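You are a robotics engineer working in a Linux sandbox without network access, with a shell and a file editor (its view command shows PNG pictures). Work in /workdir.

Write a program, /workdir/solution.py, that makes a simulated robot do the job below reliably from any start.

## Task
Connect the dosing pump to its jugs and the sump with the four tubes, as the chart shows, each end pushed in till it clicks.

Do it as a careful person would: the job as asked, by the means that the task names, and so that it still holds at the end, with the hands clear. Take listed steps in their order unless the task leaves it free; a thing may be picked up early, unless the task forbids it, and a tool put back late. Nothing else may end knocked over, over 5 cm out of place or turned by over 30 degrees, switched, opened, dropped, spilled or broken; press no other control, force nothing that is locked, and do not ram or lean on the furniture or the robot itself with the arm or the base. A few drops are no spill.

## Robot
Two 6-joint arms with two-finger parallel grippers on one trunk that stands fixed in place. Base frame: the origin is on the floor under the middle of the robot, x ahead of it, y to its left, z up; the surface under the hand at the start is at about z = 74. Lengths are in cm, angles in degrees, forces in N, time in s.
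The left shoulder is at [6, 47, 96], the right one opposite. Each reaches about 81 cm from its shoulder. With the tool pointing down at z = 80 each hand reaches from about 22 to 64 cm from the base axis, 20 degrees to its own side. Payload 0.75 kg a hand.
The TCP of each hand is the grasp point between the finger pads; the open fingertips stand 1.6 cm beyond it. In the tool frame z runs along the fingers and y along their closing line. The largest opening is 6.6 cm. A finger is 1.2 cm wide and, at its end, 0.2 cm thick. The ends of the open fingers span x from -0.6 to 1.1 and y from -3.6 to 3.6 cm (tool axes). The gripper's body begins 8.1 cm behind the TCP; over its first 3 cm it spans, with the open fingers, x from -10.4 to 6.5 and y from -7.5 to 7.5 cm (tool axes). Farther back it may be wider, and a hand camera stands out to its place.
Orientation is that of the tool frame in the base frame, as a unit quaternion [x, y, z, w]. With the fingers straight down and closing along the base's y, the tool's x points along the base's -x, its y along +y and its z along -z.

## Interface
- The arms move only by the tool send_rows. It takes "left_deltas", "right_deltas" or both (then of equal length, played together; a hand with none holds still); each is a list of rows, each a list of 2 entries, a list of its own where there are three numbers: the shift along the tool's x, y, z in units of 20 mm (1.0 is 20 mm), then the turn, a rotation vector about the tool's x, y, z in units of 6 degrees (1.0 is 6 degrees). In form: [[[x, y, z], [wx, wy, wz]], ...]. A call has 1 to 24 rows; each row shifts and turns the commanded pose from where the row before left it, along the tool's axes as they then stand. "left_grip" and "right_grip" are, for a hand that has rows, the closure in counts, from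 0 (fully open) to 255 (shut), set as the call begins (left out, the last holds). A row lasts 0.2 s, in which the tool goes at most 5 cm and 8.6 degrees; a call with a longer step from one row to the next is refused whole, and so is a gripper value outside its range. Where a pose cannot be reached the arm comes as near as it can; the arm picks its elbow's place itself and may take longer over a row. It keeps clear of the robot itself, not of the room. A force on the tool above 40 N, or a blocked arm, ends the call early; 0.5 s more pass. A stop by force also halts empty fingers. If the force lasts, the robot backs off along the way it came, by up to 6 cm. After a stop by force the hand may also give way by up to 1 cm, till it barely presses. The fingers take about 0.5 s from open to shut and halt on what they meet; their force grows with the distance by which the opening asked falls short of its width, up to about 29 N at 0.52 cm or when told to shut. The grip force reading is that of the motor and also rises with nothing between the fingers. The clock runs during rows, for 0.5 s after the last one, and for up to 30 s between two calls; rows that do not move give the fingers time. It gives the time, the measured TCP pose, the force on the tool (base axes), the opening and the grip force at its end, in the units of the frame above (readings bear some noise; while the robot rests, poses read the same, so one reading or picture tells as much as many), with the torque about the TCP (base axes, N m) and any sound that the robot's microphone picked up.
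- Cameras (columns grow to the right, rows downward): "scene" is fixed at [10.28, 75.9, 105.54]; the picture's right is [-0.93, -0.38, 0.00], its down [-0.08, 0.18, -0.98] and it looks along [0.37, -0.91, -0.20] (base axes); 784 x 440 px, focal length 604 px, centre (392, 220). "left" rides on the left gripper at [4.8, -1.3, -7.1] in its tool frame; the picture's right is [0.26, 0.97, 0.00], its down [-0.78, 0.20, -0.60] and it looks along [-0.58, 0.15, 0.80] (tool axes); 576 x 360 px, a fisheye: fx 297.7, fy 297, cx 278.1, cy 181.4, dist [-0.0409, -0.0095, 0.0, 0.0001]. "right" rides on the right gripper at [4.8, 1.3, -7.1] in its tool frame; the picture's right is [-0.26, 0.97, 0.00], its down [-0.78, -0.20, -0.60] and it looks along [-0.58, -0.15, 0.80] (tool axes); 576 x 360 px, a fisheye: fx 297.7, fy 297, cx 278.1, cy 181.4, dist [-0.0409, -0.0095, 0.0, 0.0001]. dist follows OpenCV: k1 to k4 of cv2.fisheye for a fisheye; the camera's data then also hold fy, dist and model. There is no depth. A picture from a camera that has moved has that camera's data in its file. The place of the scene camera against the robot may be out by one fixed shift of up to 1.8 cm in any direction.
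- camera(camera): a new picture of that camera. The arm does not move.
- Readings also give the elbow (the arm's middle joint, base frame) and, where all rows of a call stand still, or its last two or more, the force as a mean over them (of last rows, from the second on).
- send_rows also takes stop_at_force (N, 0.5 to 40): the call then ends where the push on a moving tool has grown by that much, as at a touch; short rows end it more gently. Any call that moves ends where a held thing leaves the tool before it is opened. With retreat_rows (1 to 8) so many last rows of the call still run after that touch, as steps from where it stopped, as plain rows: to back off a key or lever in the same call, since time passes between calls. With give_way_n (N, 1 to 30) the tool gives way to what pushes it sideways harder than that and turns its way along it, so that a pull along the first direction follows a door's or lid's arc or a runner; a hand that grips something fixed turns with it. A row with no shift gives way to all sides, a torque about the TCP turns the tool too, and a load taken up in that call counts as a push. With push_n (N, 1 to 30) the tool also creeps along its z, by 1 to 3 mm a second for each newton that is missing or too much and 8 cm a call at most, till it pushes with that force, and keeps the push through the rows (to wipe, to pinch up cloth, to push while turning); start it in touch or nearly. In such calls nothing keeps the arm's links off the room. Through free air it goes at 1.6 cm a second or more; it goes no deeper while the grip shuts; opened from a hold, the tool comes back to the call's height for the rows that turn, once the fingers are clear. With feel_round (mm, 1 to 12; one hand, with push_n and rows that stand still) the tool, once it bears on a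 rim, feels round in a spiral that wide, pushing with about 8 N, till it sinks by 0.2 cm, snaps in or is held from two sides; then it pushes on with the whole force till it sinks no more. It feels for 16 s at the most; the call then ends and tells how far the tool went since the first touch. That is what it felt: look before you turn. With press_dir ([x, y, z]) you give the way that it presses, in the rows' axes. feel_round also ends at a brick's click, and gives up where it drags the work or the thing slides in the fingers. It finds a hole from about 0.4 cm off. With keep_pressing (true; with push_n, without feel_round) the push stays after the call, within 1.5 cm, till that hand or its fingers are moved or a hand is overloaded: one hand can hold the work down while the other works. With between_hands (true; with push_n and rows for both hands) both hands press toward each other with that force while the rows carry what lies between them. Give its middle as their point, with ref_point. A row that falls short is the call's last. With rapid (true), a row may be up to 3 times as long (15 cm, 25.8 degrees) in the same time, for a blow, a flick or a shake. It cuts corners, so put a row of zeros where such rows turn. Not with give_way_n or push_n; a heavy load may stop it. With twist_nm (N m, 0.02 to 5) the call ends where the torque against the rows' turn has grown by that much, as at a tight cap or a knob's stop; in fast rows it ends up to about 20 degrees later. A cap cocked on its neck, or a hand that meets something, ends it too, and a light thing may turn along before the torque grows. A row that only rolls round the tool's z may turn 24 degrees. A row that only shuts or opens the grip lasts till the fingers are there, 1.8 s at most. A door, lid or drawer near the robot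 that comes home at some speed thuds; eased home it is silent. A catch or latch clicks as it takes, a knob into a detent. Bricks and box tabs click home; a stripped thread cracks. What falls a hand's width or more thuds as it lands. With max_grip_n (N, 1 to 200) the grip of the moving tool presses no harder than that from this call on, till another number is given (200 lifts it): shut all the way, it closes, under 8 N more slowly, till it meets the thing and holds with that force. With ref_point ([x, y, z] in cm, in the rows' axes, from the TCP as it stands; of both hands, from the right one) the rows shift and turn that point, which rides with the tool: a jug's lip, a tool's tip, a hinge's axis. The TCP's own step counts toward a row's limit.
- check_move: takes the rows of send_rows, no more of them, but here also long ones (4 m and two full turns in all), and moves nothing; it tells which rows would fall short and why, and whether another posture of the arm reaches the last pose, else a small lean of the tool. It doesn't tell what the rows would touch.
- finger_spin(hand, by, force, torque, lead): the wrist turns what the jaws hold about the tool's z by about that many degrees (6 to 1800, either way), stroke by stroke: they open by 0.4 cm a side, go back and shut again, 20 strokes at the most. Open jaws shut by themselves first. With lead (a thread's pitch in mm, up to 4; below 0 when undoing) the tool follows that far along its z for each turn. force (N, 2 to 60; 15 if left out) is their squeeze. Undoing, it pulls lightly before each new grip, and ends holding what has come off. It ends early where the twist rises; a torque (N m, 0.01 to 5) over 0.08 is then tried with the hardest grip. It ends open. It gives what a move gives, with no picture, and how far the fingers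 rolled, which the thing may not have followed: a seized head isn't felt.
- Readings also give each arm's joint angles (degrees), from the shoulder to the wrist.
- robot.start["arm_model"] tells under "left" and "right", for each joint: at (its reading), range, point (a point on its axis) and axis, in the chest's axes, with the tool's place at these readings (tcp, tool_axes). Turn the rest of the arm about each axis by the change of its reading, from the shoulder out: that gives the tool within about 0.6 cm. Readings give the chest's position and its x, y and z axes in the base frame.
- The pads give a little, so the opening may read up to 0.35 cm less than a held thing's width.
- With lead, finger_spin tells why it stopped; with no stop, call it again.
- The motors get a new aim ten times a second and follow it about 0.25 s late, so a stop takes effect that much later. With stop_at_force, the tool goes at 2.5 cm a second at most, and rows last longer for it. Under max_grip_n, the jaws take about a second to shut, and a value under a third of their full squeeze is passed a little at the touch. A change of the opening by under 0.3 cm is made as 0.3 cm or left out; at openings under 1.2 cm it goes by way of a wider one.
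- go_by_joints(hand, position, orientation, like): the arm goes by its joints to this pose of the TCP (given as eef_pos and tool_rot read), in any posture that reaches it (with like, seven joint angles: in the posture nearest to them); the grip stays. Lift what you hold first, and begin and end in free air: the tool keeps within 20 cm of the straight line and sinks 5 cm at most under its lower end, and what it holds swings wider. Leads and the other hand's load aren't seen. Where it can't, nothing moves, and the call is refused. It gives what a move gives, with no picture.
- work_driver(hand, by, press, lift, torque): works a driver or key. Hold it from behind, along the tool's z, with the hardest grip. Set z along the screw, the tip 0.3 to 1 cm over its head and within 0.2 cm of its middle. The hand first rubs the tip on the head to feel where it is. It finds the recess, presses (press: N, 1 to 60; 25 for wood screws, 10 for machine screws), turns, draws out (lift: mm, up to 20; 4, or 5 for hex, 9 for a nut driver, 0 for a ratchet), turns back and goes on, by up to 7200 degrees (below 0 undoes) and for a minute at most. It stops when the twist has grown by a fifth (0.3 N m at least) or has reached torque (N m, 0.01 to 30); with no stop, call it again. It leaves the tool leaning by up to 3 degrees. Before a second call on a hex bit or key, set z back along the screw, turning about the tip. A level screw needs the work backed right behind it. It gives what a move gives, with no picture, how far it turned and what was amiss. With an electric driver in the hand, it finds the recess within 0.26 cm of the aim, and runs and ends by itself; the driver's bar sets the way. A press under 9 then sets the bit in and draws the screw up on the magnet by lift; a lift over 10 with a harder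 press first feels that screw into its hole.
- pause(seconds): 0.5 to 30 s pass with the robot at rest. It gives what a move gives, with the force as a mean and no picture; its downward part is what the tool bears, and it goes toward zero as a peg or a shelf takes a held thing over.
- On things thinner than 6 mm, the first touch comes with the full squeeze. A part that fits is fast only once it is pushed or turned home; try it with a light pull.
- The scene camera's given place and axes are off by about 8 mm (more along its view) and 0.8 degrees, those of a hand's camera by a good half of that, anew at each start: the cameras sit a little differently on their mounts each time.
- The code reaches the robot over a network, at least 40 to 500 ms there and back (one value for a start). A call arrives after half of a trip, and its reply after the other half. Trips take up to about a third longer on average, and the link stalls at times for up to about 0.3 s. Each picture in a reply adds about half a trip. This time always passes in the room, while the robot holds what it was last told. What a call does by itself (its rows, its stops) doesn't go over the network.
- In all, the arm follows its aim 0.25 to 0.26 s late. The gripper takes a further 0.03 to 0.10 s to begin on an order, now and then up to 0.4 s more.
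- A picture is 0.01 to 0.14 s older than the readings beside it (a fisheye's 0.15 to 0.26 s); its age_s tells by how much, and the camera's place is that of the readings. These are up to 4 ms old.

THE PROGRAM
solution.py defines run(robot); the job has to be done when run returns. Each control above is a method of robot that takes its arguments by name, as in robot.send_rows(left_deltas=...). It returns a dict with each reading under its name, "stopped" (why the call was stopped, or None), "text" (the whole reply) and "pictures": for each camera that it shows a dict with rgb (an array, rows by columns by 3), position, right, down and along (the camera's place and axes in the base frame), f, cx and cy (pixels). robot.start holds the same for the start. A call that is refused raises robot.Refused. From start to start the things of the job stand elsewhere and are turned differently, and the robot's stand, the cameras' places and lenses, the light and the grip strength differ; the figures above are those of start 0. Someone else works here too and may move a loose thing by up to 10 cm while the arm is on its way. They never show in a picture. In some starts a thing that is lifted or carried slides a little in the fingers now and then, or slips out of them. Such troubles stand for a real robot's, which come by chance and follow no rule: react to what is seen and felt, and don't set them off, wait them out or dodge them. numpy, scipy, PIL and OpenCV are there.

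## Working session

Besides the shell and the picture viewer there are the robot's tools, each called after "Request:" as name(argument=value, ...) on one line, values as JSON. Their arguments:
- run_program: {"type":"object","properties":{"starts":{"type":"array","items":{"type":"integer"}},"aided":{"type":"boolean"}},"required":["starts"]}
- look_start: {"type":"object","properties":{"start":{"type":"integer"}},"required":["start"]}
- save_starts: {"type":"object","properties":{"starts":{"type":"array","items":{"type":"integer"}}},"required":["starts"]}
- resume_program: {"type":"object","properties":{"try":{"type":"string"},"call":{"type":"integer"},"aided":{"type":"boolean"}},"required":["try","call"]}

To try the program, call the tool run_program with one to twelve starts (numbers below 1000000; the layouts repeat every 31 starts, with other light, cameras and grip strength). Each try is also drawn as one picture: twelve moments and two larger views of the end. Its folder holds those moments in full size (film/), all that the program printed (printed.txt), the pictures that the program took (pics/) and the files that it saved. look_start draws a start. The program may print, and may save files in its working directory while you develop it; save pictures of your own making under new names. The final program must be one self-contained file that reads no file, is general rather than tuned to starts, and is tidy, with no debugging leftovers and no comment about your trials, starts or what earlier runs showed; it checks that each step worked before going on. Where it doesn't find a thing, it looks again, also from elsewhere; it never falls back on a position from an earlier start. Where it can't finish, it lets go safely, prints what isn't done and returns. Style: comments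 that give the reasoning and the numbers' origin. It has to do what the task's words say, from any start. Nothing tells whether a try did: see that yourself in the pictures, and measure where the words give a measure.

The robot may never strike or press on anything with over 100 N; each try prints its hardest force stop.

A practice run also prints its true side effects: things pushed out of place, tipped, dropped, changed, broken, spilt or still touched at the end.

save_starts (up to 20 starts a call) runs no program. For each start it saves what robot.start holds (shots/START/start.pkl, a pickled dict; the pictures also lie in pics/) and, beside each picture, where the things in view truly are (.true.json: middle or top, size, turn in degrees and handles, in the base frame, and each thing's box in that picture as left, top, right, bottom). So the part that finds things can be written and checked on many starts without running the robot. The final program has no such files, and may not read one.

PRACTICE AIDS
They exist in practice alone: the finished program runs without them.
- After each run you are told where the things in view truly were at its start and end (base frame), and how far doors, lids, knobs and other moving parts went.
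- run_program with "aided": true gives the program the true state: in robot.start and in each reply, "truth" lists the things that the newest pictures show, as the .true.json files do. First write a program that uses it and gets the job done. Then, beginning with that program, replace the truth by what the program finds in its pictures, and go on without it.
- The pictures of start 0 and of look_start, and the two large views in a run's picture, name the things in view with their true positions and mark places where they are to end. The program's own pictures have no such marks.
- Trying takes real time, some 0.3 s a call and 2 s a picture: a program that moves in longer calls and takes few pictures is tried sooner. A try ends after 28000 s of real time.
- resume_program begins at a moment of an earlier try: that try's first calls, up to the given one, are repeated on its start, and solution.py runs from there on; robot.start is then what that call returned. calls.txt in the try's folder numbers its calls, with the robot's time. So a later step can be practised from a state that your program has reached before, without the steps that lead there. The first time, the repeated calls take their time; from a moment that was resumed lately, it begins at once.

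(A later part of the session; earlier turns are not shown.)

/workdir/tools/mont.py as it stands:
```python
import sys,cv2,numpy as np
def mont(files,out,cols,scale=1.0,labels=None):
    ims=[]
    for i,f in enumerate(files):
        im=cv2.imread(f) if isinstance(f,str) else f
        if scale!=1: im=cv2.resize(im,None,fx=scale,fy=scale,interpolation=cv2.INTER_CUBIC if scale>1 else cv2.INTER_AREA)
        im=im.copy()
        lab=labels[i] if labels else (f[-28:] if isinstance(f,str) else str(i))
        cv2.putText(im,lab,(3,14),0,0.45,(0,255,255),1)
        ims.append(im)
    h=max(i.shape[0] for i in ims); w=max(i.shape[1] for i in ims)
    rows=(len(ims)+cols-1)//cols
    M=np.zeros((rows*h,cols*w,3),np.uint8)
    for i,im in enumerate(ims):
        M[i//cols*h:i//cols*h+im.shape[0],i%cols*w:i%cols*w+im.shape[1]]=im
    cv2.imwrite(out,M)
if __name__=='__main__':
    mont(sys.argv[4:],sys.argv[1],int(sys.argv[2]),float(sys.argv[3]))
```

View /workdir/v/a.png

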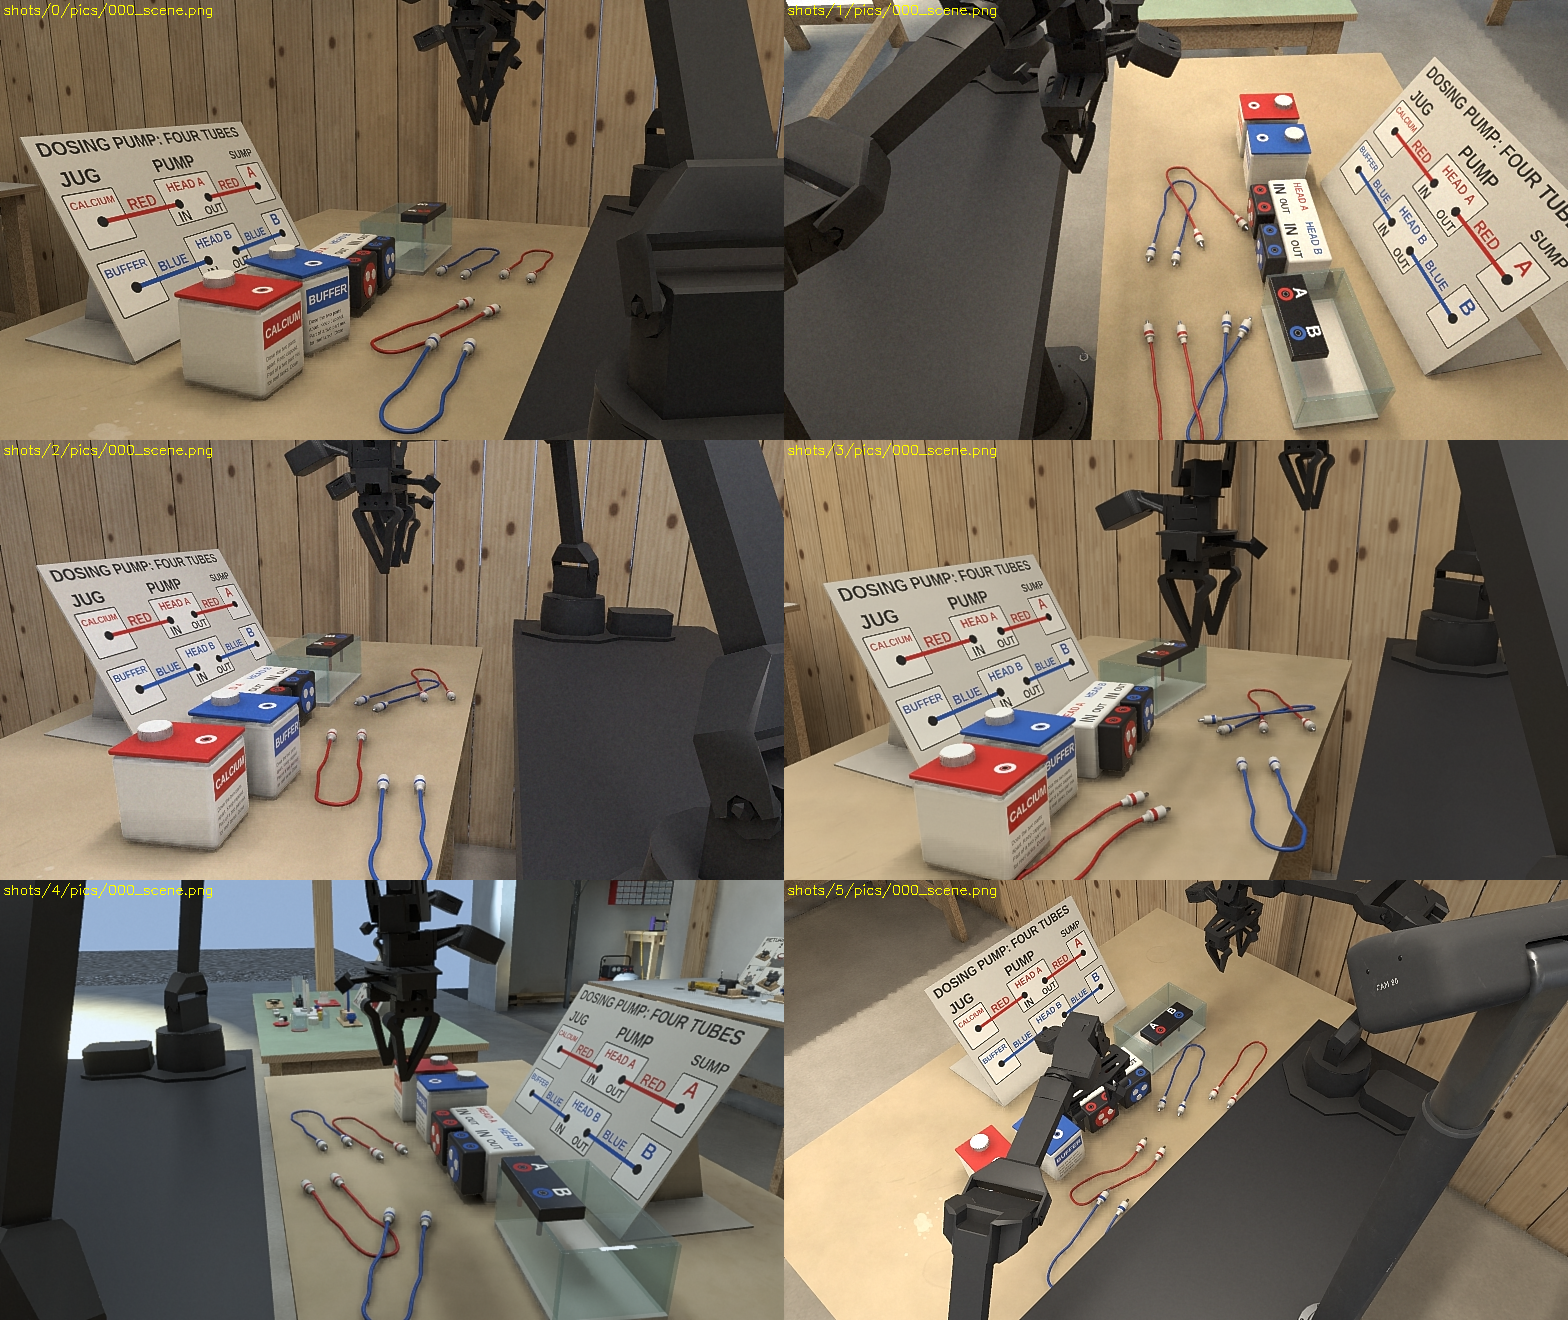

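View /workdir/v/b.png

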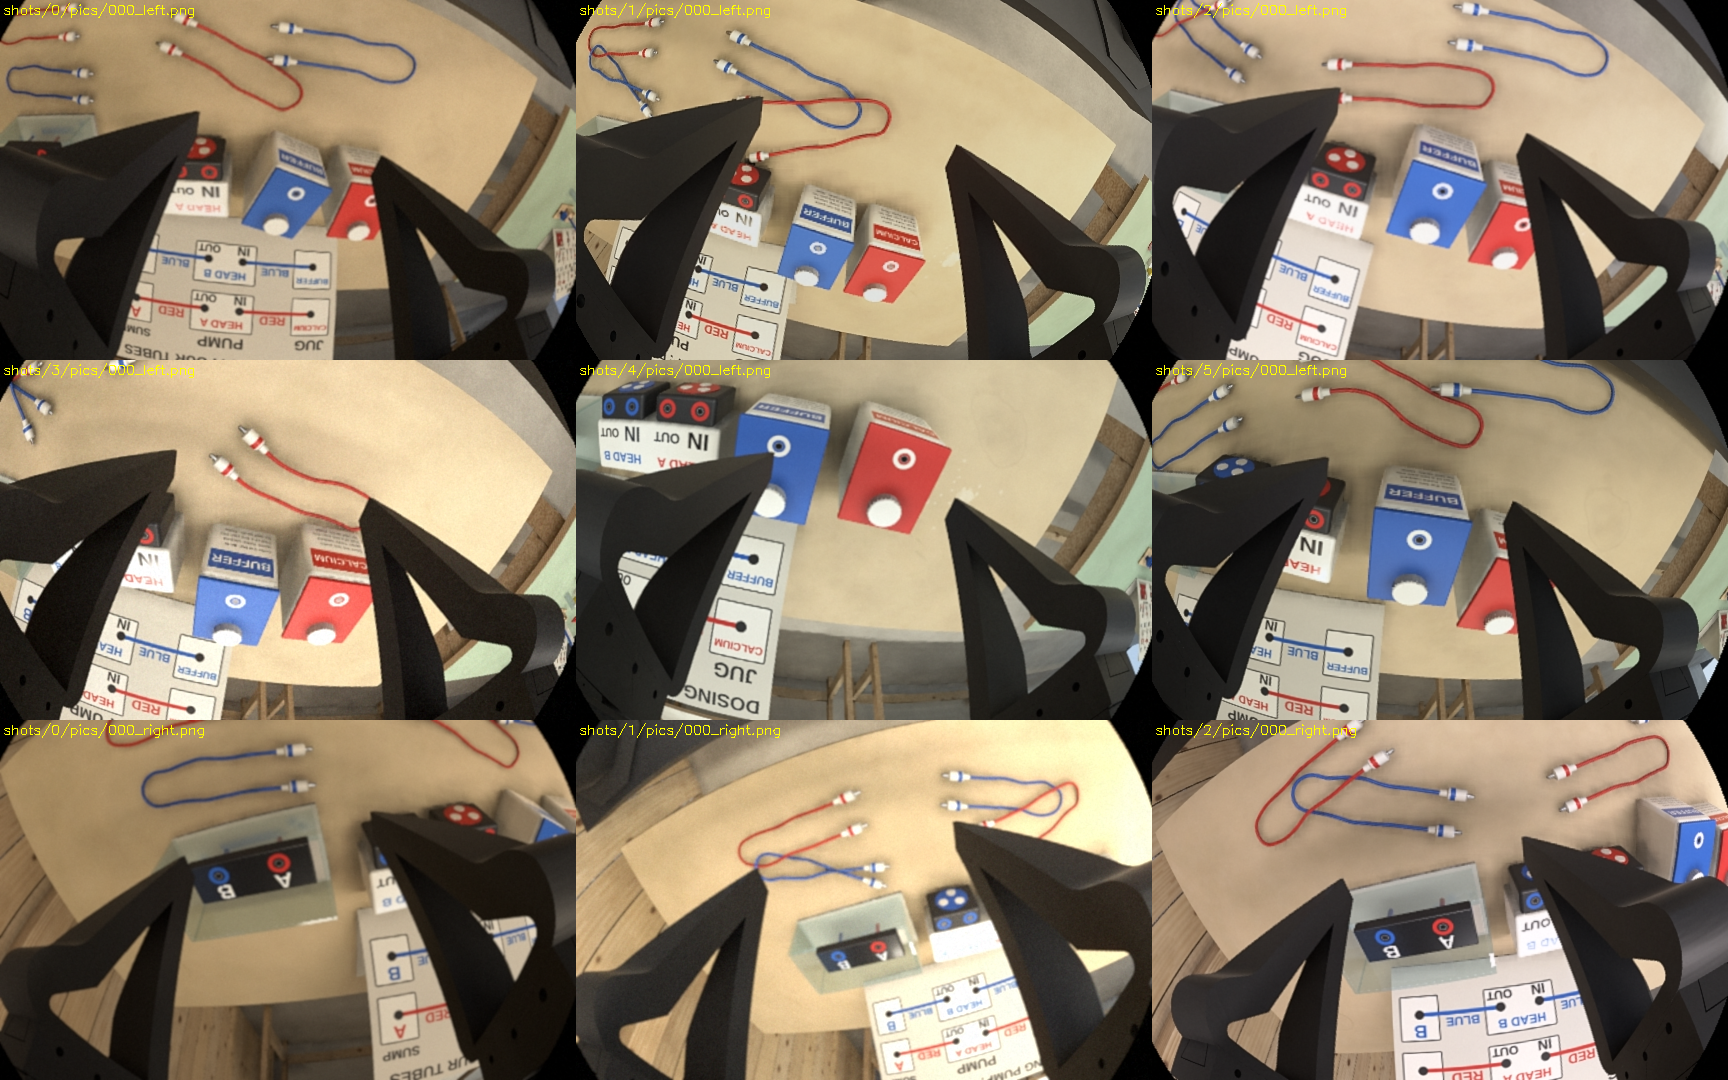

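```bash
cd /workdir; python3 - <<'E'
import json,pickle
for s in range(31):
    T={}
    for c in ['scene','left','right']:
        for t in json.load(open(f'shots/{s}/pics/000_{c}.true.json'))['things']:
            T[(t['name'],tuple(t['centre']))]=t
    d=pickle.load(open(f'shots/{s}/start.pkl','rb'))
    print(s,d['left_eef_pos'],d['right_eef_pos'],d['chest position'],d['pictures']['scene']['position'])
    print('   ',' | '.join(f"{t['name'].split()[0]} {t['centre']} {t['yaw']:.0f}" for t in T.values() if 'tube' not in t['name']))
    print('   ',' '.join(f"{t['name'][0]}({t['centre'][0]},{t['centre'][1]},{t['yaw']:.0f})" for t in T.values() if 'plug' in t['name']))
    if s<6: print([t['size'] for t in T.values() if 'size' in t and 'plug' not in t['name']], set(tuple(t['size']) for t in T.values() if 'plug' in t['name']))
E
```

```text
0 [28.26, 6.08, 106.3] [35.57, -21.89, 102.15] [0.03, -0.0, 96.0] [ 10.28  75.9  105.54]
    nano [50.9, -29.0, 79.3] -88 | twin [52.0, -5.0, 78.0] -85 | buffer [50.6, 12.3, 79.9] -107 | calcium [50.6, 24.3, 79.9] -91
    r(29.0,-4.7,-19) r(33.3,-6.3,158) b(28.7,8.7,-179) b(33.3,8.9,6) r(26.5,-22.7,-2) r(31.1,-23.0,175) b(37.3,-20.5,173) b(41.9,-20.9,-2)
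[[20.0, 12.2, 10.6], [19.0, 10.4, 8.0], [8.5, 11.0, 11.8], [8.5, 11.0, 11.8]] {(1.5, 1.5, 4.2)}
1 [31.4, 16.37, 104.69] [26.46, -11.64, 108.68] [-0.0, 0.0, 96.0] [ 37.24 -62.07 148.38]
    buffer [58.1, 17.8, 79.9] -92 | calcium [58.0, 28.2, 79.9] -91 | twin [57.0, -0.2, 78.0] -89 | nano [57.8, -22.3, 79.3] -86
    r(42.3,2.1,-8) r(50.5,5.5,28) b(33.5,-0.9,165) b(38.0,-2.0,123) r(33.0,-16.5,8) r(38.2,-17.0,-37) b(45.4,-15.5,171) b(48.2,-16.5,161)
[[8.5, 11.0, 11.8], [8.5, 11.0, 11.8], [19.0, 10.4, 8.0], [20.0, 12.2, 10.6]] {(1.5, 1.5, 4.2)}
2 [34.56, 7.44, 102.62] [37.62, -18.1, 100.86] [-0.01, 0.0, 96.0] [ 19.6   71.85 107.58]
    buffer [51.1, 12.4, 79.9] -93 | nano [55.4, -26.9, 79.3] -92 | twin [56.4, -4.4, 78.0] -92 | calcium [53.0, 23.8, 79.9] -88
    r(40.4,-3.6,14) r(44.9,-2.7,-170) b(29.2,9.9,-171) b(33.8,10.8,13) r(28.9,-25.7,17) r(33.8,-24.0,-37) b(40.6,-16.7,155) b(44.6,-19.3,-15)
[[8.5, 11.0, 11.8], [20.0, 12.2, 10.6], [19.0, 10.4, 8.0], [8.5, 11.0, 11.8]] {(1.5, 1.5, 4.2)}
3 [34.7, 6.31, 98.19] [28.87, -20.46, 110.84] [0.0, 0.01, 95.99] [ 14.91  64.33 112.41]
    buffer [57.2, 8.2, 79.9] -88 | calcium [54.2, 19.0, 79.9] -88 | twin [54.8, -9.0, 78.0] -81
    r(40.0,6.1,-30) r(44.0,3.7,148) b(29.8,-12.3,-158) b(34.1,-10.6,-161) r(27.6,-28.7,-115) r(34.4,-25.1,-74) b(40.0,-21.7,-44) b(43.7,-25.1,-60)
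[[8.5, 11.0, 11.8], [8.5, 11.0, 11.8], [19.0, 10.4, 8.0]] {(1.5, 1.5, 4.2)}
4 [42.61, 27.96, 102.69] [33.21, -11.8, 98.31] [0.0, 0.01, 95.99] [ 16.97 -67.22 113.21]
    calcium [50.5, 34.1, 79.9] -93 | buffer [51.7, 22.4, 79.9] -93 | nano [51.3, -19.3, 79.3] -97 | twin [50.2, 6.2, 78.0] -93
    r(36.5,15.8,17) r(41.0,16.9,-168) b(28.1,21.6,-170) b(32.6,22.5,14) r(24.0,6.9,17) r(28.5,8.1,-167) b(33.6,-4.1,-109) b(38.1,-6.1,155)
[[8.5, 11.0, 11.8], [8.5, 11.0, 11.8], [20.0, 12.2, 10.6], [19.0, 10.4, 8.0]] {(1.5, 1.5, 4.2)}
5 [28.79, -0.71, 98.11] [34.22, -46.32, 101.22] [-0.01, 0.01, 95.99] [-23.46  38.96 182.84]
    buffer [42.2, 1.7, 79.9] -89 | nano [47.1, -38.3, 79.3] -90 | calcium [45.9, 13.1, 79.9] -95 | twin [43.5, -15.9, 78.0] -96
    r(25.3,-12.9,13) r(29.7,-11.9,-168) b(22.6,1.5,-171) b(27.1,2.3,-172) r(22.1,-33.6,11) r(26.6,-32.8,-172) b(29.4,-24.6,-160) b(33.6,-22.9,25)
[[8.5, 11.0, 11.8], [20.0, 12.2, 10.6], [8.5, 11.0, 11.8], [19.0, 10.4, 8.0]] {(1.5, 1.5, 4.2)}
6 [35.21, 2.02, 98.12] [42.02, -40.57, 108.11] [0.0, 0.01, 96.01] [ 33.59  56.3  137.95]
    calcium [54.6, 14.7, 79.9] -95 | buffer [59.1, 2.0, 79.9] -77 | nano [57.4, -38.5, 79.3] -79 | twin [55.9, -14.9, 78.0] -95
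    r(32.6,-14.6,-19) r(36.9,-16.2,159) b(31.5,-5.3,-169) b(36.0,-4.3,44) r(29.0,-28.9,-8) r(33.5,-29.7,168) b(40.9,-18.1,174) b(45.5,-18.4,-1)
7 [26.62, 11.54, 107.52] [36.57, -20.19, 102.8] [0.0, 0.01, 96.0] [ 29.29  62.49 150.79]
    nano [55.7, -25.8, 79.3] -97 | twin [56.0, -0.3, 78.0] -98 | buffer [55.3, 16.2, 79.9] -84
    r(39.9,10.1,-9) r(44.4,9.2,166) b(31.5,10.7,-147) b(35.4,13.2,-147) r(35.0,-3.3,35) r(38.9,-0.8,-149) b(41.0,-9.5,9) b(45.4,-8.2,16)
8 [37.94, 17.39, 98.38] [31.56, -15.98, 102.67] [0.0, 0.01, 95.99] [ 25.72  81.87 106.04]
    buffer [52.7, 16.3, 79.9] -84 | calcium [56.0, 29.5, 79.9] -98 | twin [54.1, 0.2, 78.0] -93 | nano [56.9, -22.1, 79.3] -82
    r(36.0,-0.8,13) r(40.4,0.1,-169) b(33.6,10.7,-150) b(37.5,13.1,-155) r(30.3,-17.2,10) r(34.9,-16.5,-173) b(42.3,-15.4,173) b(46.9,-15.8,-2)
9 [33.87, 10.08, 103.17] [35.75, -21.68, 105.9] [0.01, 0.01, 96.0] [ 27.81 -75.87 132.53]
    buffer [53.5, 11.1, 79.9] -97 | calcium [51.8, 23.0, 79.9] -91 | nano [53.4, -28.9, 79.3] -83 | twin [54.1, -5.7, 78.0] -96
    r(40.7,0.3,-35) r(44.5,-2.4,144) b(29.0,-4.8,-171) b(33.5,-4.0,13) r(29.7,-15.6,6) r(34.3,-15.3,-177) b(40.4,-13.2,178) b(45.0,-13.1,3)
10 [35.0, 4.04, 98.2] [32.87, -31.35, 109.63] [0.01, 0.01, 96.01] [ 28.23  57.18 141.79]
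    buffer [47.3, 6.9, 79.9] -101 | calcium [49.5, 19.0, 79.9] -90 | twin [51.9, -11.2, 78.0] -101 | nano [51.7, -34.3, 79.3] -89
    r(30.8,-8.9,5) r(34.9,-8.7,178) b(26.9,4.0,151) b(33.7,3.0,-98) r(23.6,-20.1,3) r(28.2,-20.0,179) b(37.5,-14.5,-172) b(42.0,-13.7,13)
11 [35.21, 1.28, 98.11] [41.61, -34.77, 105.89] [-0.0, 0.0, 96.01] [ 27.6   74.13 107.83]
    buffer [49.0, 6.0, 79.9] -105 | twin [49.4, -10.8, 78.0] -92 | nano [52.8, -35.5, 79.3] -94 | calcium [49.3, 19.4, 79.9] -85
    r(33.6,-11.4,24) r(37.9,-9.8,-161) b(23.1,-1.2,-168) b(27.6,-0.1,16) r(25.2,-11.4,3) r(29.8,-11.3,179) b(34.7,-24.4,166) b(39.2,-25.4,-9)
12 [26.67, 11.34, 107.01] [36.72, -19.78, 100.53] [0.0, 0.02, 96.0] [ 22.52  57.76 152.22]
    nano [55.6, -23.2, 79.3] -87 | twin [53.4, 1.2, 78.0] -84 | buffer [51.4, 18.2, 79.9] -93
    r(39.4,7.3,-5) r(43.9,7.0,175) b(39.3,-1.0,-160) b(43.6,0.7,24) r(32.4,-13.0,-13) r(36.9,-14.2,163) b(39.7,-8.1,178) b(44.3,-8.1,3)
13 [37.07, 19.28, 102.79] [26.7, -11.24, 106.97] [-0.0, -0.01, 96.0] [ 35.34 -68.28 135.79]
    buffer [56.7, 16.1, 79.9] -100 | calcium [58.0, 28.4, 79.9] -87 | twin [58.8, -0.7, 78.0] -95 | nano [54.6, -22.3, 79.3] -90
    r(44.6,1.8,7) r(49.2,2.2,-178) b(35.0,5.1,178) b(39.6,5.1,2) r(30.9,-10.2,-13) r(36.7,-11.8,-106) b(34.9,-1.9,173) b(39.5,-2.2,3)
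14 [35.2, 2.57, 101.9] [40.99, -34.98, 105.88] [-0.01, -0.0, 95.99] [ 11.36  66.31 105.81]
    buffer [51.7, 6.7, 79.9] -96 | nano [54.0, -35.5, 79.3] -94 | calcium [54.5, 19.0, 79.9] -90 | twin [55.9, -10.7, 78.0] -85
    r(33.1,-10.0,-8) r(37.7,-10.7,-9) b(38.8,-4.5,160) b(43.1,-6.1,156) r(29.1,-22.2,-16) r(33.5,-23.5,162) b(36.6,-16.9,161) b(41.0,-18.2,-14)
15 [32.87, 13.1, 104.76] [33.13, -12.17, 98.37] [0.02, 0.01, 96.0] [ 35.   -70.38 136.89]
    twin [54.5, 1.0, 78.0] -95 | nano [56.4, -24.1, 79.3] -93 | buffer [54.3, 17.8, 79.9] -92 | calcium [63.9, 29.4, 79.9] -73
    r(37.1,0.5,147) r(41.1,-2.0,-32) b(33.0,17.6,152) b(37.1,15.5,-24) r(32.0,-16.7,-13) r(36.4,-17.9,164) b(39.2,-11.2,167) b(43.7,-12.1,-8)
16 [32.69, 13.4, 98.38] [31.98, -14.9, 102.49] [-0.0, -0.0, 96.01] [ 25.88 -66.68 138.36]
    buffer [56.2, 17.3, 79.9] -90 | twin [54.4, -0.2, 78.0] -82 | calcium [55.5, 27.9, 79.9] -86 | nano [54.8, -23.9, 79.3] -81
    r(39.0,1.2,-11) r(43.5,0.1,165) b(29.9,3.5,-173) b(34.4,4.2,11) r(31.9,-12.7,35) r(37.4,-10.4,11) b(40.2,-8.1,173) b(44.9,-8.5,176)
17 [32.72, 13.33, 98.34] [26.21, -12.32, 109.21] [-0.0, 0.0, 96.01] [ 24.74 -61.65 139.93]
    buffer [57.8, 17.5, 79.9] -79 | twin [55.4, 0.2, 78.0] -96 | calcium [58.1, 30.3, 79.9] -85 | nano [55.9, -22.4, 79.3] -77
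    r(41.0,16.1,-2) r(45.6,15.7,173) b(28.6,10.9,166) b(33.1,9.9,-10) r(41.7,1.4,7) r(46.3,1.9,-174) b(39.8,-5.7,144) b(43.6,-8.3,-30)
18 [32.35, 14.23, 103.3] [31.68, -15.7, 102.51] [-0.0, -0.01, 95.99] [  1.52  19.08 201.63]
    nano [53.6, -22.4, 79.3] -92 | buffer [55.2, 17.8, 79.9] -88 | calcium [55.2, 29.5, 79.9] -104 | twin [56.6, 1.5, 78.0] -91
    r(38.6,1.5,-8) r(43.1,0.6,167) b(32.7,12.1,167) b(37.2,11.2,-10) r(30.1,-8.3,19) r(34.4,-6.8,-166) b(39.5,-8.9,-174) b(44.2,-8.7,8)
19 [35.37, 22.32, 107.19] [33.44, -11.06, 102.54] [0.01, -0.02, 96.0] [ 22.82 -53.74 147.73]
    buffer [52.9, 22.2, 79.9] -88 | calcium [50.9, 33.1, 79.9] -86 | nano [56.7, -18.5, 79.3] -93 | twin [53.8, 4.5, 78.0] -89
    r(37.6,6.7,-72) r(41.8,7.7,-163) b(28.3,5.2,164) b(33.4,2.8,7) r(31.2,-11.7,-12) r(35.7,-12.8,155) b(39.5,0.2,162) b(43.9,-1.1,-16)
20 [28.36, 5.71, 106.32] [35.71, -21.73, 106.95] [0.01, 0.01, 96.02] [  9.48 -76.64 133.27]
    nano [55.5, -32.2, 79.3] -79 | twin [53.7, -8.8, 78.0] -84 | buffer [54.5, 7.5, 79.9] -90
    r(32.6,-10.3,1) r(37.3,-10.3,0) b(32.1,2.7,160) b(36.4,1.1,-16) r(29.8,-18.4,1) r(34.4,-18.5,177) b(39.6,-17.7,170) b(44.2,-18.3,-5)
21 [26.41, 11.88, 106.73] [32.99, -12.34, 98.32] [0.01, 0.0, 95.99] [ 14.57  60.05 150.99]
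    nano [52.2, -20.1, 79.3] -91 | twin [56.9, 3.7, 78.0] -102 | buffer [56.2, 20.3, 79.9] -90 | calcium [54.9, 32.9, 79.9] -85
    r(40.7,9.9,22) r(45.0,11.3,-165) b(33.6,5.6,-24) b(37.7,3.6,-27) r(29.9,-3.1,-13) r(34.3,-4.3,163) b(39.8,-2.7,-164) b(44.2,-1.4,19)
22 [33.3, 11.64, 98.3] [31.42, -16.31, 104.66] [-0.01, -0.0, 96.01] [ 11.58  91.11 160.19]
    buffer [53.7, 17.7, 79.9] -87 | twin [54.6, 1.0, 78.0] -78 | calcium [54.6, 30.0, 79.9] -90 | nano [56.9, -24.1, 79.3] -90
    r(40.6,4.8,-19) r(44.4,2.3,5) b(31.4,18.3,144) b(35.2,15.7,-32) r(31.0,-11.8,-19) r(35.3,-13.5,157) b(40.0,-5.0,-166) b(44.4,-3.7,19)
23 [29.1, 20.33, 110.03] [33.62, -10.51, 98.33] [0.01, -0.0, 96.0] [ 22.08  85.03 115.64]
    nano [47.9, -19.3, 79.3] -91 | twin [49.8, 6.1, 78.0] -87 | buffer [48.9, 23.9, 79.9] -78 | calcium [48.0, 35.6, 79.9] -85
    r(35.5,5.3,-159) r(39.8,7.1,24) b(27.0,17.6,167) b(31.4,16.3,-12) r(25.5,-4.6,4) r(30.2,-4.5,-180) b(34.9,-1.6,180) b(39.5,-1.5,5)
24 [34.54, 7.31, 98.26] [40.29, -30.8, 107.45] [0.01, -0.01, 96.01] [ 12.28 -83.35 115.24]
    buffer [55.3, 6.7, 79.9] -88 | nano [56.0, -34.1, 79.3] -87 | calcium [59.2, 19.0, 79.9] -71 | twin [53.8, -10.2, 78.0] -99
    r(33.3,-12.4,7) r(37.8,-12.0,-177) b(39.0,-5.0,172) b(43.6,-5.5,-4) r(29.3,-25.6,7) r(33.9,-25.2,-176) b(39.4,-23.7,178) b(44.0,-23.7,3)
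25 [27.44, 9.19, 105.15] [30.86, -17.35, 110.61] [0.0, -0.01, 96.01] [ 37.69 -62.34 160.02]
    buffer [51.9, 13.1, 79.9] -93 | nano [52.5, -27.0, 79.3] -88 | twin [54.3, -4.5, 78.0] -95 | calcium [55.5, 24.1, 79.9] -95
    r(34.7,-3.0,2) r(39.2,-3.4,176) b(31.8,8.2,176) b(36.4,8.5,-88) r(28.9,-19.1,19) r(30.8,-18.8,-65) b(39.1,-8.8,151) b(43.1,-11.0,154)
26 [35.19, 2.68, 98.16] [40.44, -39.8, 106.77] [-0.0, -0.01, 96.02] [ 16.79 -80.93 140.8 ]
    buffer [52.1, 3.2, 79.9] -84 | calcium [52.4, 16.5, 79.9] -74 | nano [56.1, -37.4, 79.3] -103 | twin [57.5, -14.0, 78.0] -98
    r(41.3,-11.8,24) r(45.6,-10.1,-161) b(31.8,-5.0,-158) b(36.0,-3.2,26) r(29.9,-14.6,18) r(34.3,-13.4,-166) b(42.2,-18.0,-179) b(46.8,-17.8,6)
27 [28.39, 5.39, 104.68] [39.41, -28.47, 105.4] [0.01, 0.01, 96.02] [ 12.35 -78.1  187.66]
    nano [52.0, -26.7, 79.3] -86 | buffer [48.3, 12.0, 79.9] -85 | twin [51.1, -4.0, 78.0] -91 | calcium [48.7, 25.2, 79.9] -102
    r(38.0,-4.4,5) r(42.6,-4.2,-180) b(25.1,3.2,167) b(29.6,2.3,-9) r(26.7,-21.7,-9) r(31.2,-22.6,167) b(29.6,-11.4,-147) b(33.4,-8.8,38)
28 [33.0, 12.68, 105.36] [37.35, -18.61, 101.94] [-0.01, 0.02, 96.0] [  9.96 -77.13 108.2 ]
    nano [53.7, -27.7, 79.3] -89 | twin [52.3, -5.3, 78.0] -89 | buffer [51.3, 11.7, 79.9] -93 | calcium [54.5, 24.0, 79.9] -90
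    r(39.5,1.3,-9) r(44.1,0.5,168) b(28.8,8.6,164) b(33.2,7.5,-12) r(31.3,-21.3,-6) r(35.9,-22.0,-78) b(34.9,-8.7,167) b(39.4,-9.5,-7)
29 [31.33, 16.43, 104.42] [33.49, -11.0, 98.33] [-0.01, 0.01, 95.99] [  8.11 -71.07 110.13]
    twin [54.2, -0.2, 78.0] -97 | nano [56.0, -25.0, 79.3] -90 | buffer [55.4, 17.6, 79.9] -93 | calcium [61.5, 28.5, 79.9] -92
    r(39.1,4.3,-8) r(43.5,3.0,-14) b(37.4,14.9,-175) b(42.0,15.4,17) r(37.1,-16.1,2) r(41.6,-16.7,129) b(37.8,-4.4,148) b(41.7,-6.8,-29)
30 [33.48, 11.15, 98.32] [31.1, -16.76, 109.02] [-0.02, 0.0, 96.01] [  5.07  23.55 208.93]
    buffer [52.4, 16.6, 79.9] -79 | twin [48.8, -0.7, 78.0] -90 | calcium [50.6, 28.4, 79.9] -90 | nano [51.2, -23.2, 79.3] -82
    r(36.0,1.9,-29) r(40.0,-0.4,149) b(25.8,2.8,-165) b(30.3,4.1,19) r(24.2,-9.9,-7) r(28.8,-10.7,169) b(32.7,-7.9,-175) b(37.3,-7.4,10)
```

```bash
cd /workdir; python3 tools/mont.py v/a.png 3 0.8 shots/{6..17}/pics/000_scene.png;  python3 tools/mont.py v/b.png 3 0.8 shots/{18..30}/pics/000_scene.png; cat shots/1/pics/000_scene.true.json | head -c 1500
```

```text
{"time_s": 0.0, "things": [{"name": "red dosing tube", "centre": [42.1, 14.3, 74.5], "corners": [[49.6, 7.2, 74.8], [40.8, 21.9, 74.3], [37.2, 20.6, 74.6], [41.9, 3.9, 74.9]], "top_z": 74.9, "box": [382, 166, 452, 229]}, {"name": "red tube plug", "centre": [42.3, 2.1, 74.8], "size": [1.5, 1.5, 4.2], "yaw": -8.0, "tilt": 88, "foot_top_z": [73.9, 75.8], "box": [410, 229, 421, 248]}, {"name": "red tube plug", "centre": [50.5, 5.5, 74.8], "size": [1.5, 1.5, 4.2], "yaw": 28.0, "tilt": 90, "foot_top_z": [73.9, 75.6], "box": [450, 214, 465, 231]}, {"name": "blue dosing tube", "centre": [38.5, 9.7, 74.4], "corners": [[41.8, 17.0, 74.2], [38.4, 17.6, 74.2], [34.0, 1.0, 74.8], [38.4, -0.1, 74.8]], "top_z": 74.8, "box": [369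, 180, 413, 247]}, {"name": "blue tube plug", "centre": [33.5, -0.9, 74.8], "size": [1.5, 1.5, 4.2], "yaw": 165.0, "tilt": 90, "foot_top_z": [74.0, 75.6], "box": [361, 243, 372, 263]}, {"name": "blue tube plug", "centre": [38.0, -2.0, 74.8], "size": [1.5, 1.5, 4.2], "yaw": 123.0, "tilt": 90, "foot_top_z": [74.0, 75.5], "box": [387, 247, 397, 267]}, {"name": "red dosing tube", "centre": [36.7, -28.2, 74.5], "corners": [[38.7, -36.5, 74.3], [38.4, -18.8, 74.8], [33.3, -18.4, 74.8], [35.7, -36.3, 74.2]], "top_z": 74.9, "box": [365, 342, 420, 440]}, {"name": "red tube plug", "centre": [33.0, -16.5, 74.8], "size": [1.5, 1.5, 4.2], "yaw": 8.0, "tilt": 90, "foot_top_z": [74.0, 75.6], "box": [359, 320, 370, 344]}, {"name": "red tube plug", "centre": [38.2, -17.0, 74.8], "siz
```

View /workdir/v/a.png

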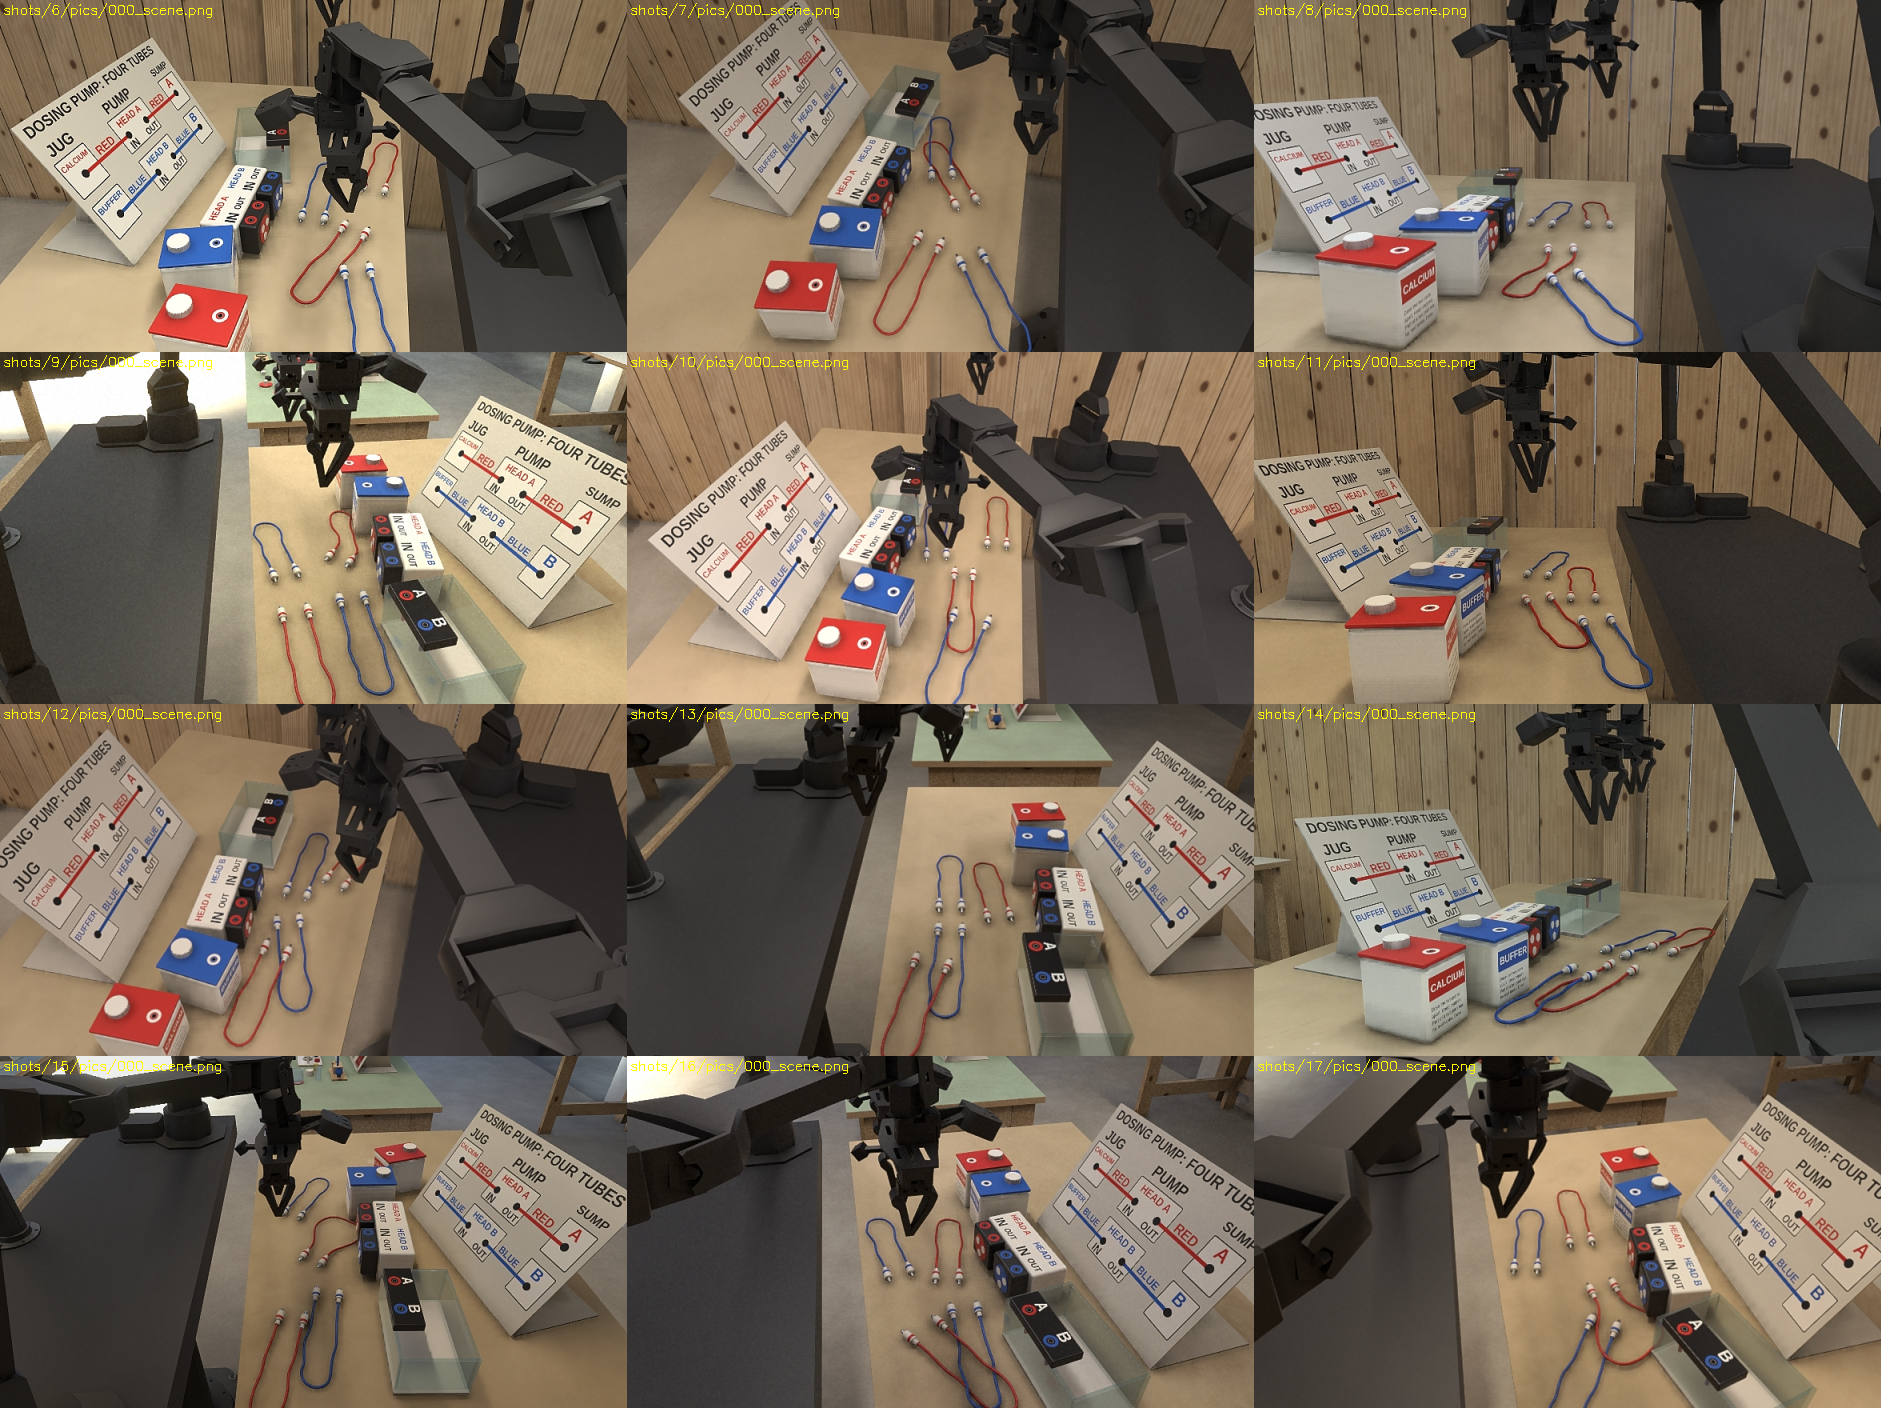

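View /workdir/v/b.png

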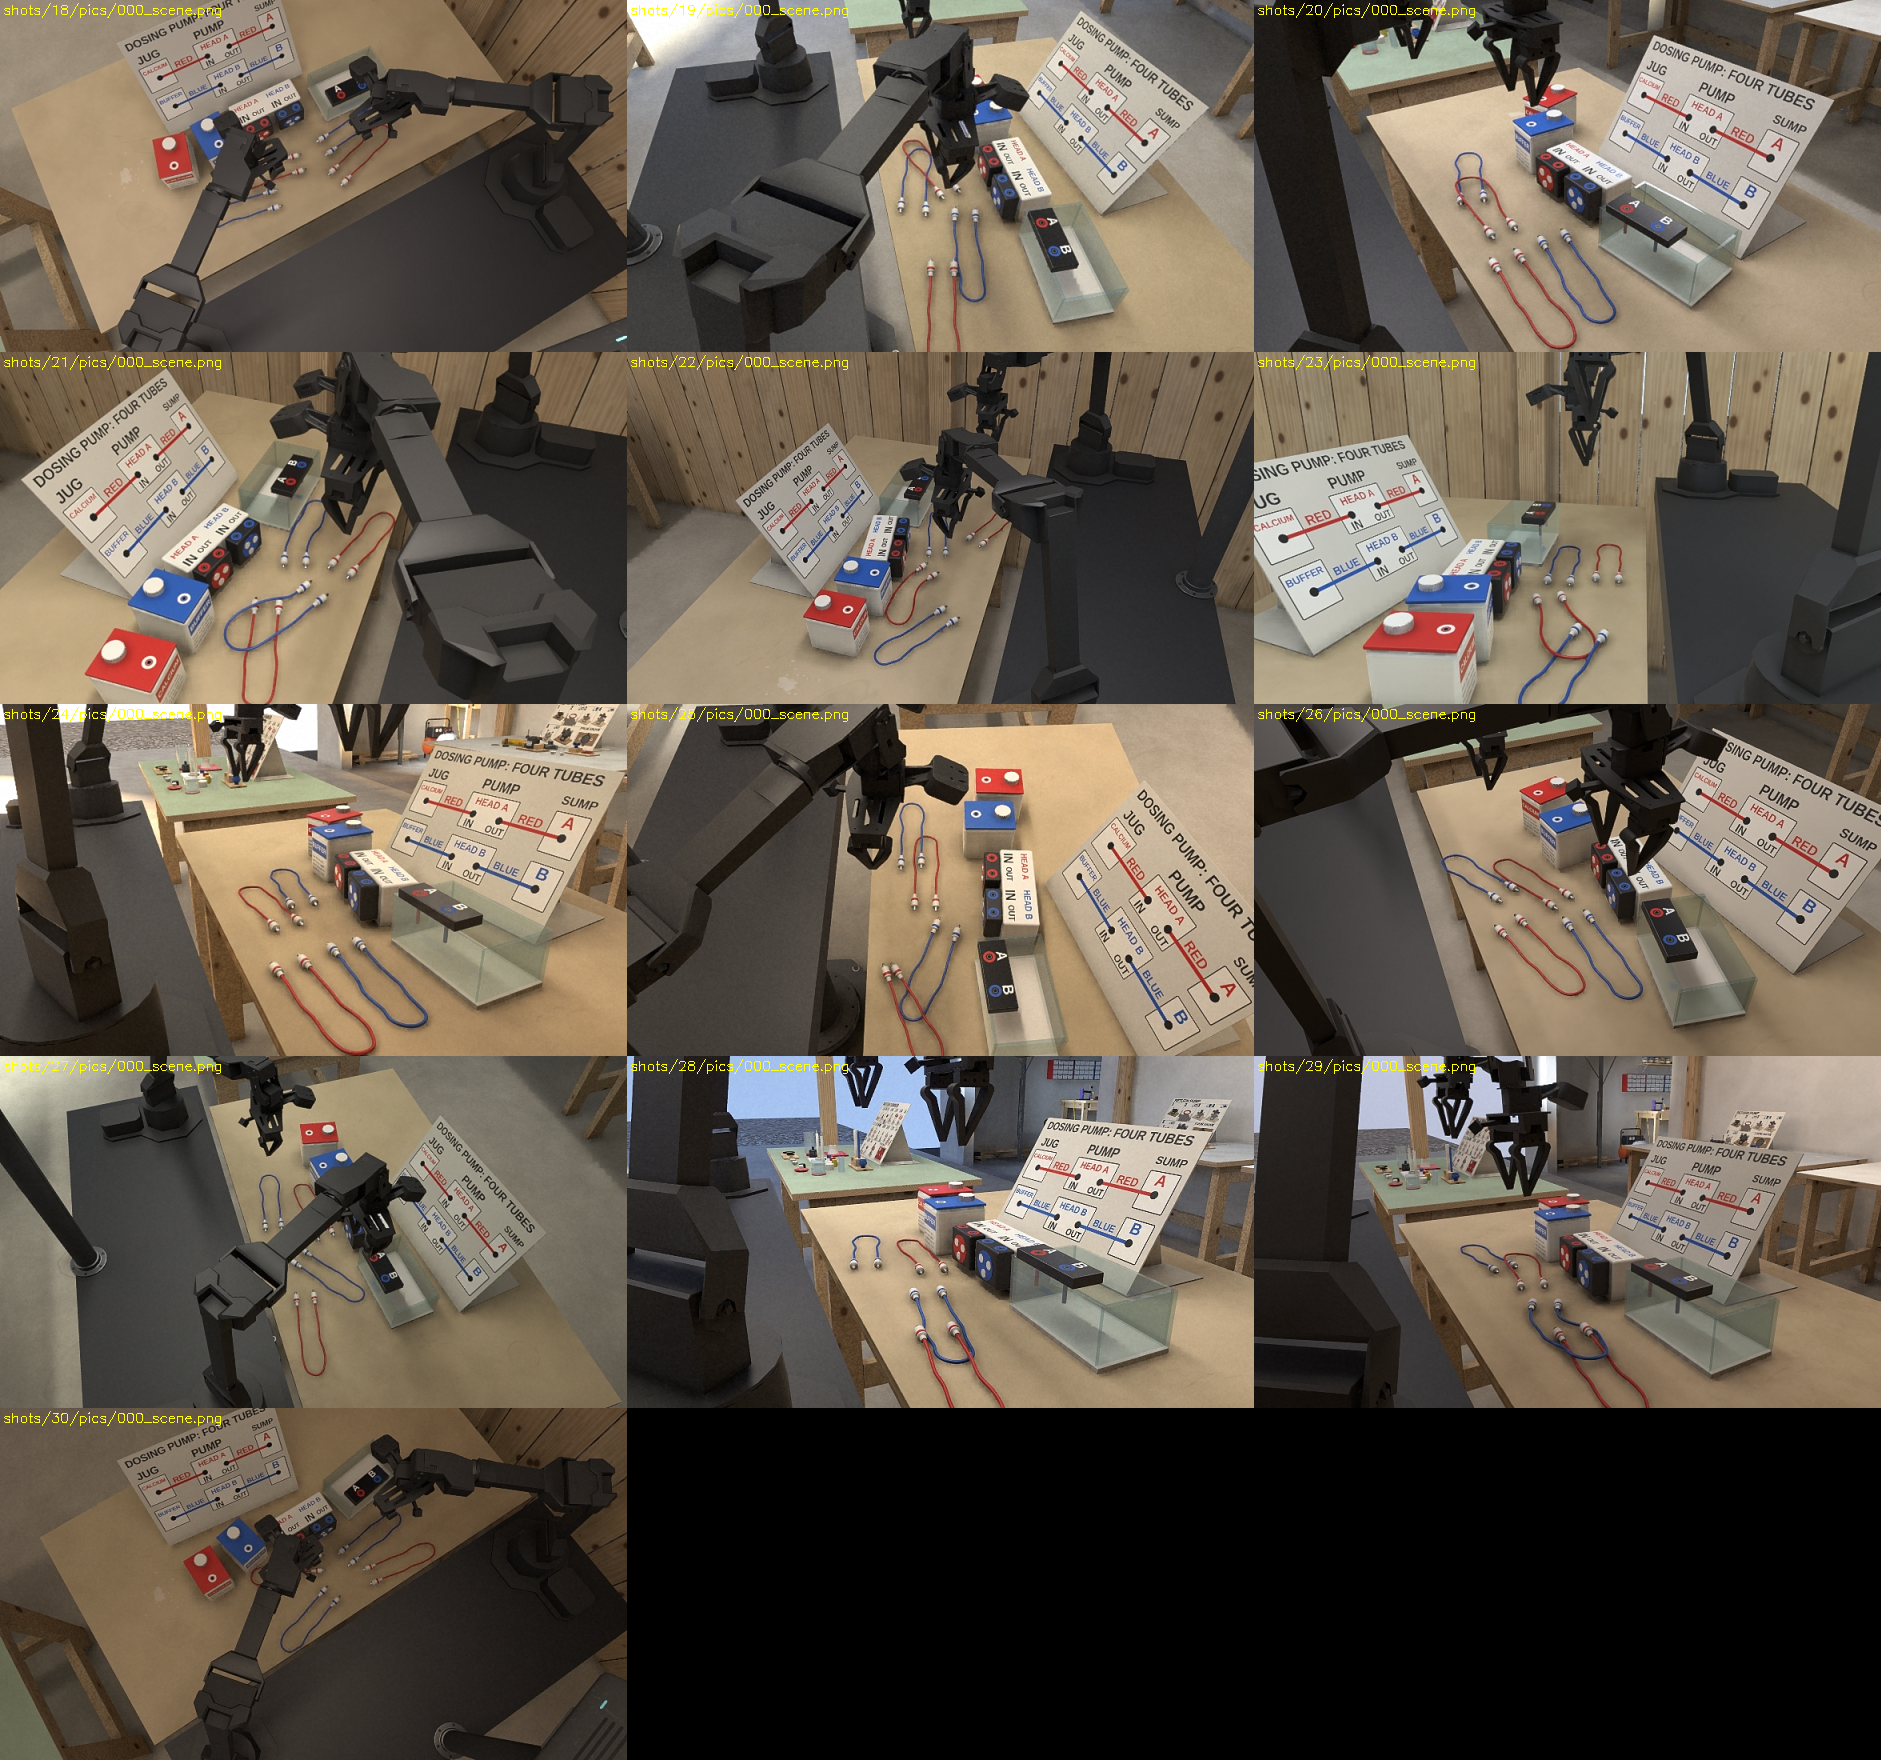

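Request:
look_start(start=1)

```text
clock: 0.0
left_eef_pos: [31.4, 16.37, 104.69]
left_tool_rot: [0.002, 1.0, 0.009, -0.006]
left_wrist_force: [0.4, 0.3, 0.1]
left_moment: [-0.04, -0.03, 0.03]
left_grip_width: 6.61
left_finger_force: 0.1
left_joint angles: [50.4, 8.3, 0.0, 82.0, 0.0, 90.9, 50.1]
left_elbow: [12.51, 39.09, 124.8]
right_eef_pos: [26.46, -11.64, 108.68]
right_tool_rot: [-0.002, 1.0, -0.01, -0.005]
right_wrist_force: [-0.2, 0.6, 0.4]
right_moment: [0.01, 0.01, -0.03]
right_grip_width: 6.61
right_finger_force: 0.1
right_joint angles: [59.9, 11.1, 0.0, 70.6, 0.0, 99.6, 59.6]
right_elbow: [11.8, -36.91, 124.3]
chest position: [-0.0, 0.0, 96.0]
chest axes: [[1.0, -0.0002, 0.0], [0.0002, 1.0, 0.0], [0.0, 0.0, 1.0]]
pictures: runs/003_start1/pics/000_scene.png, runs/003_start1/pics/000_right.png, runs/003_start1/pics/000_left.png
```

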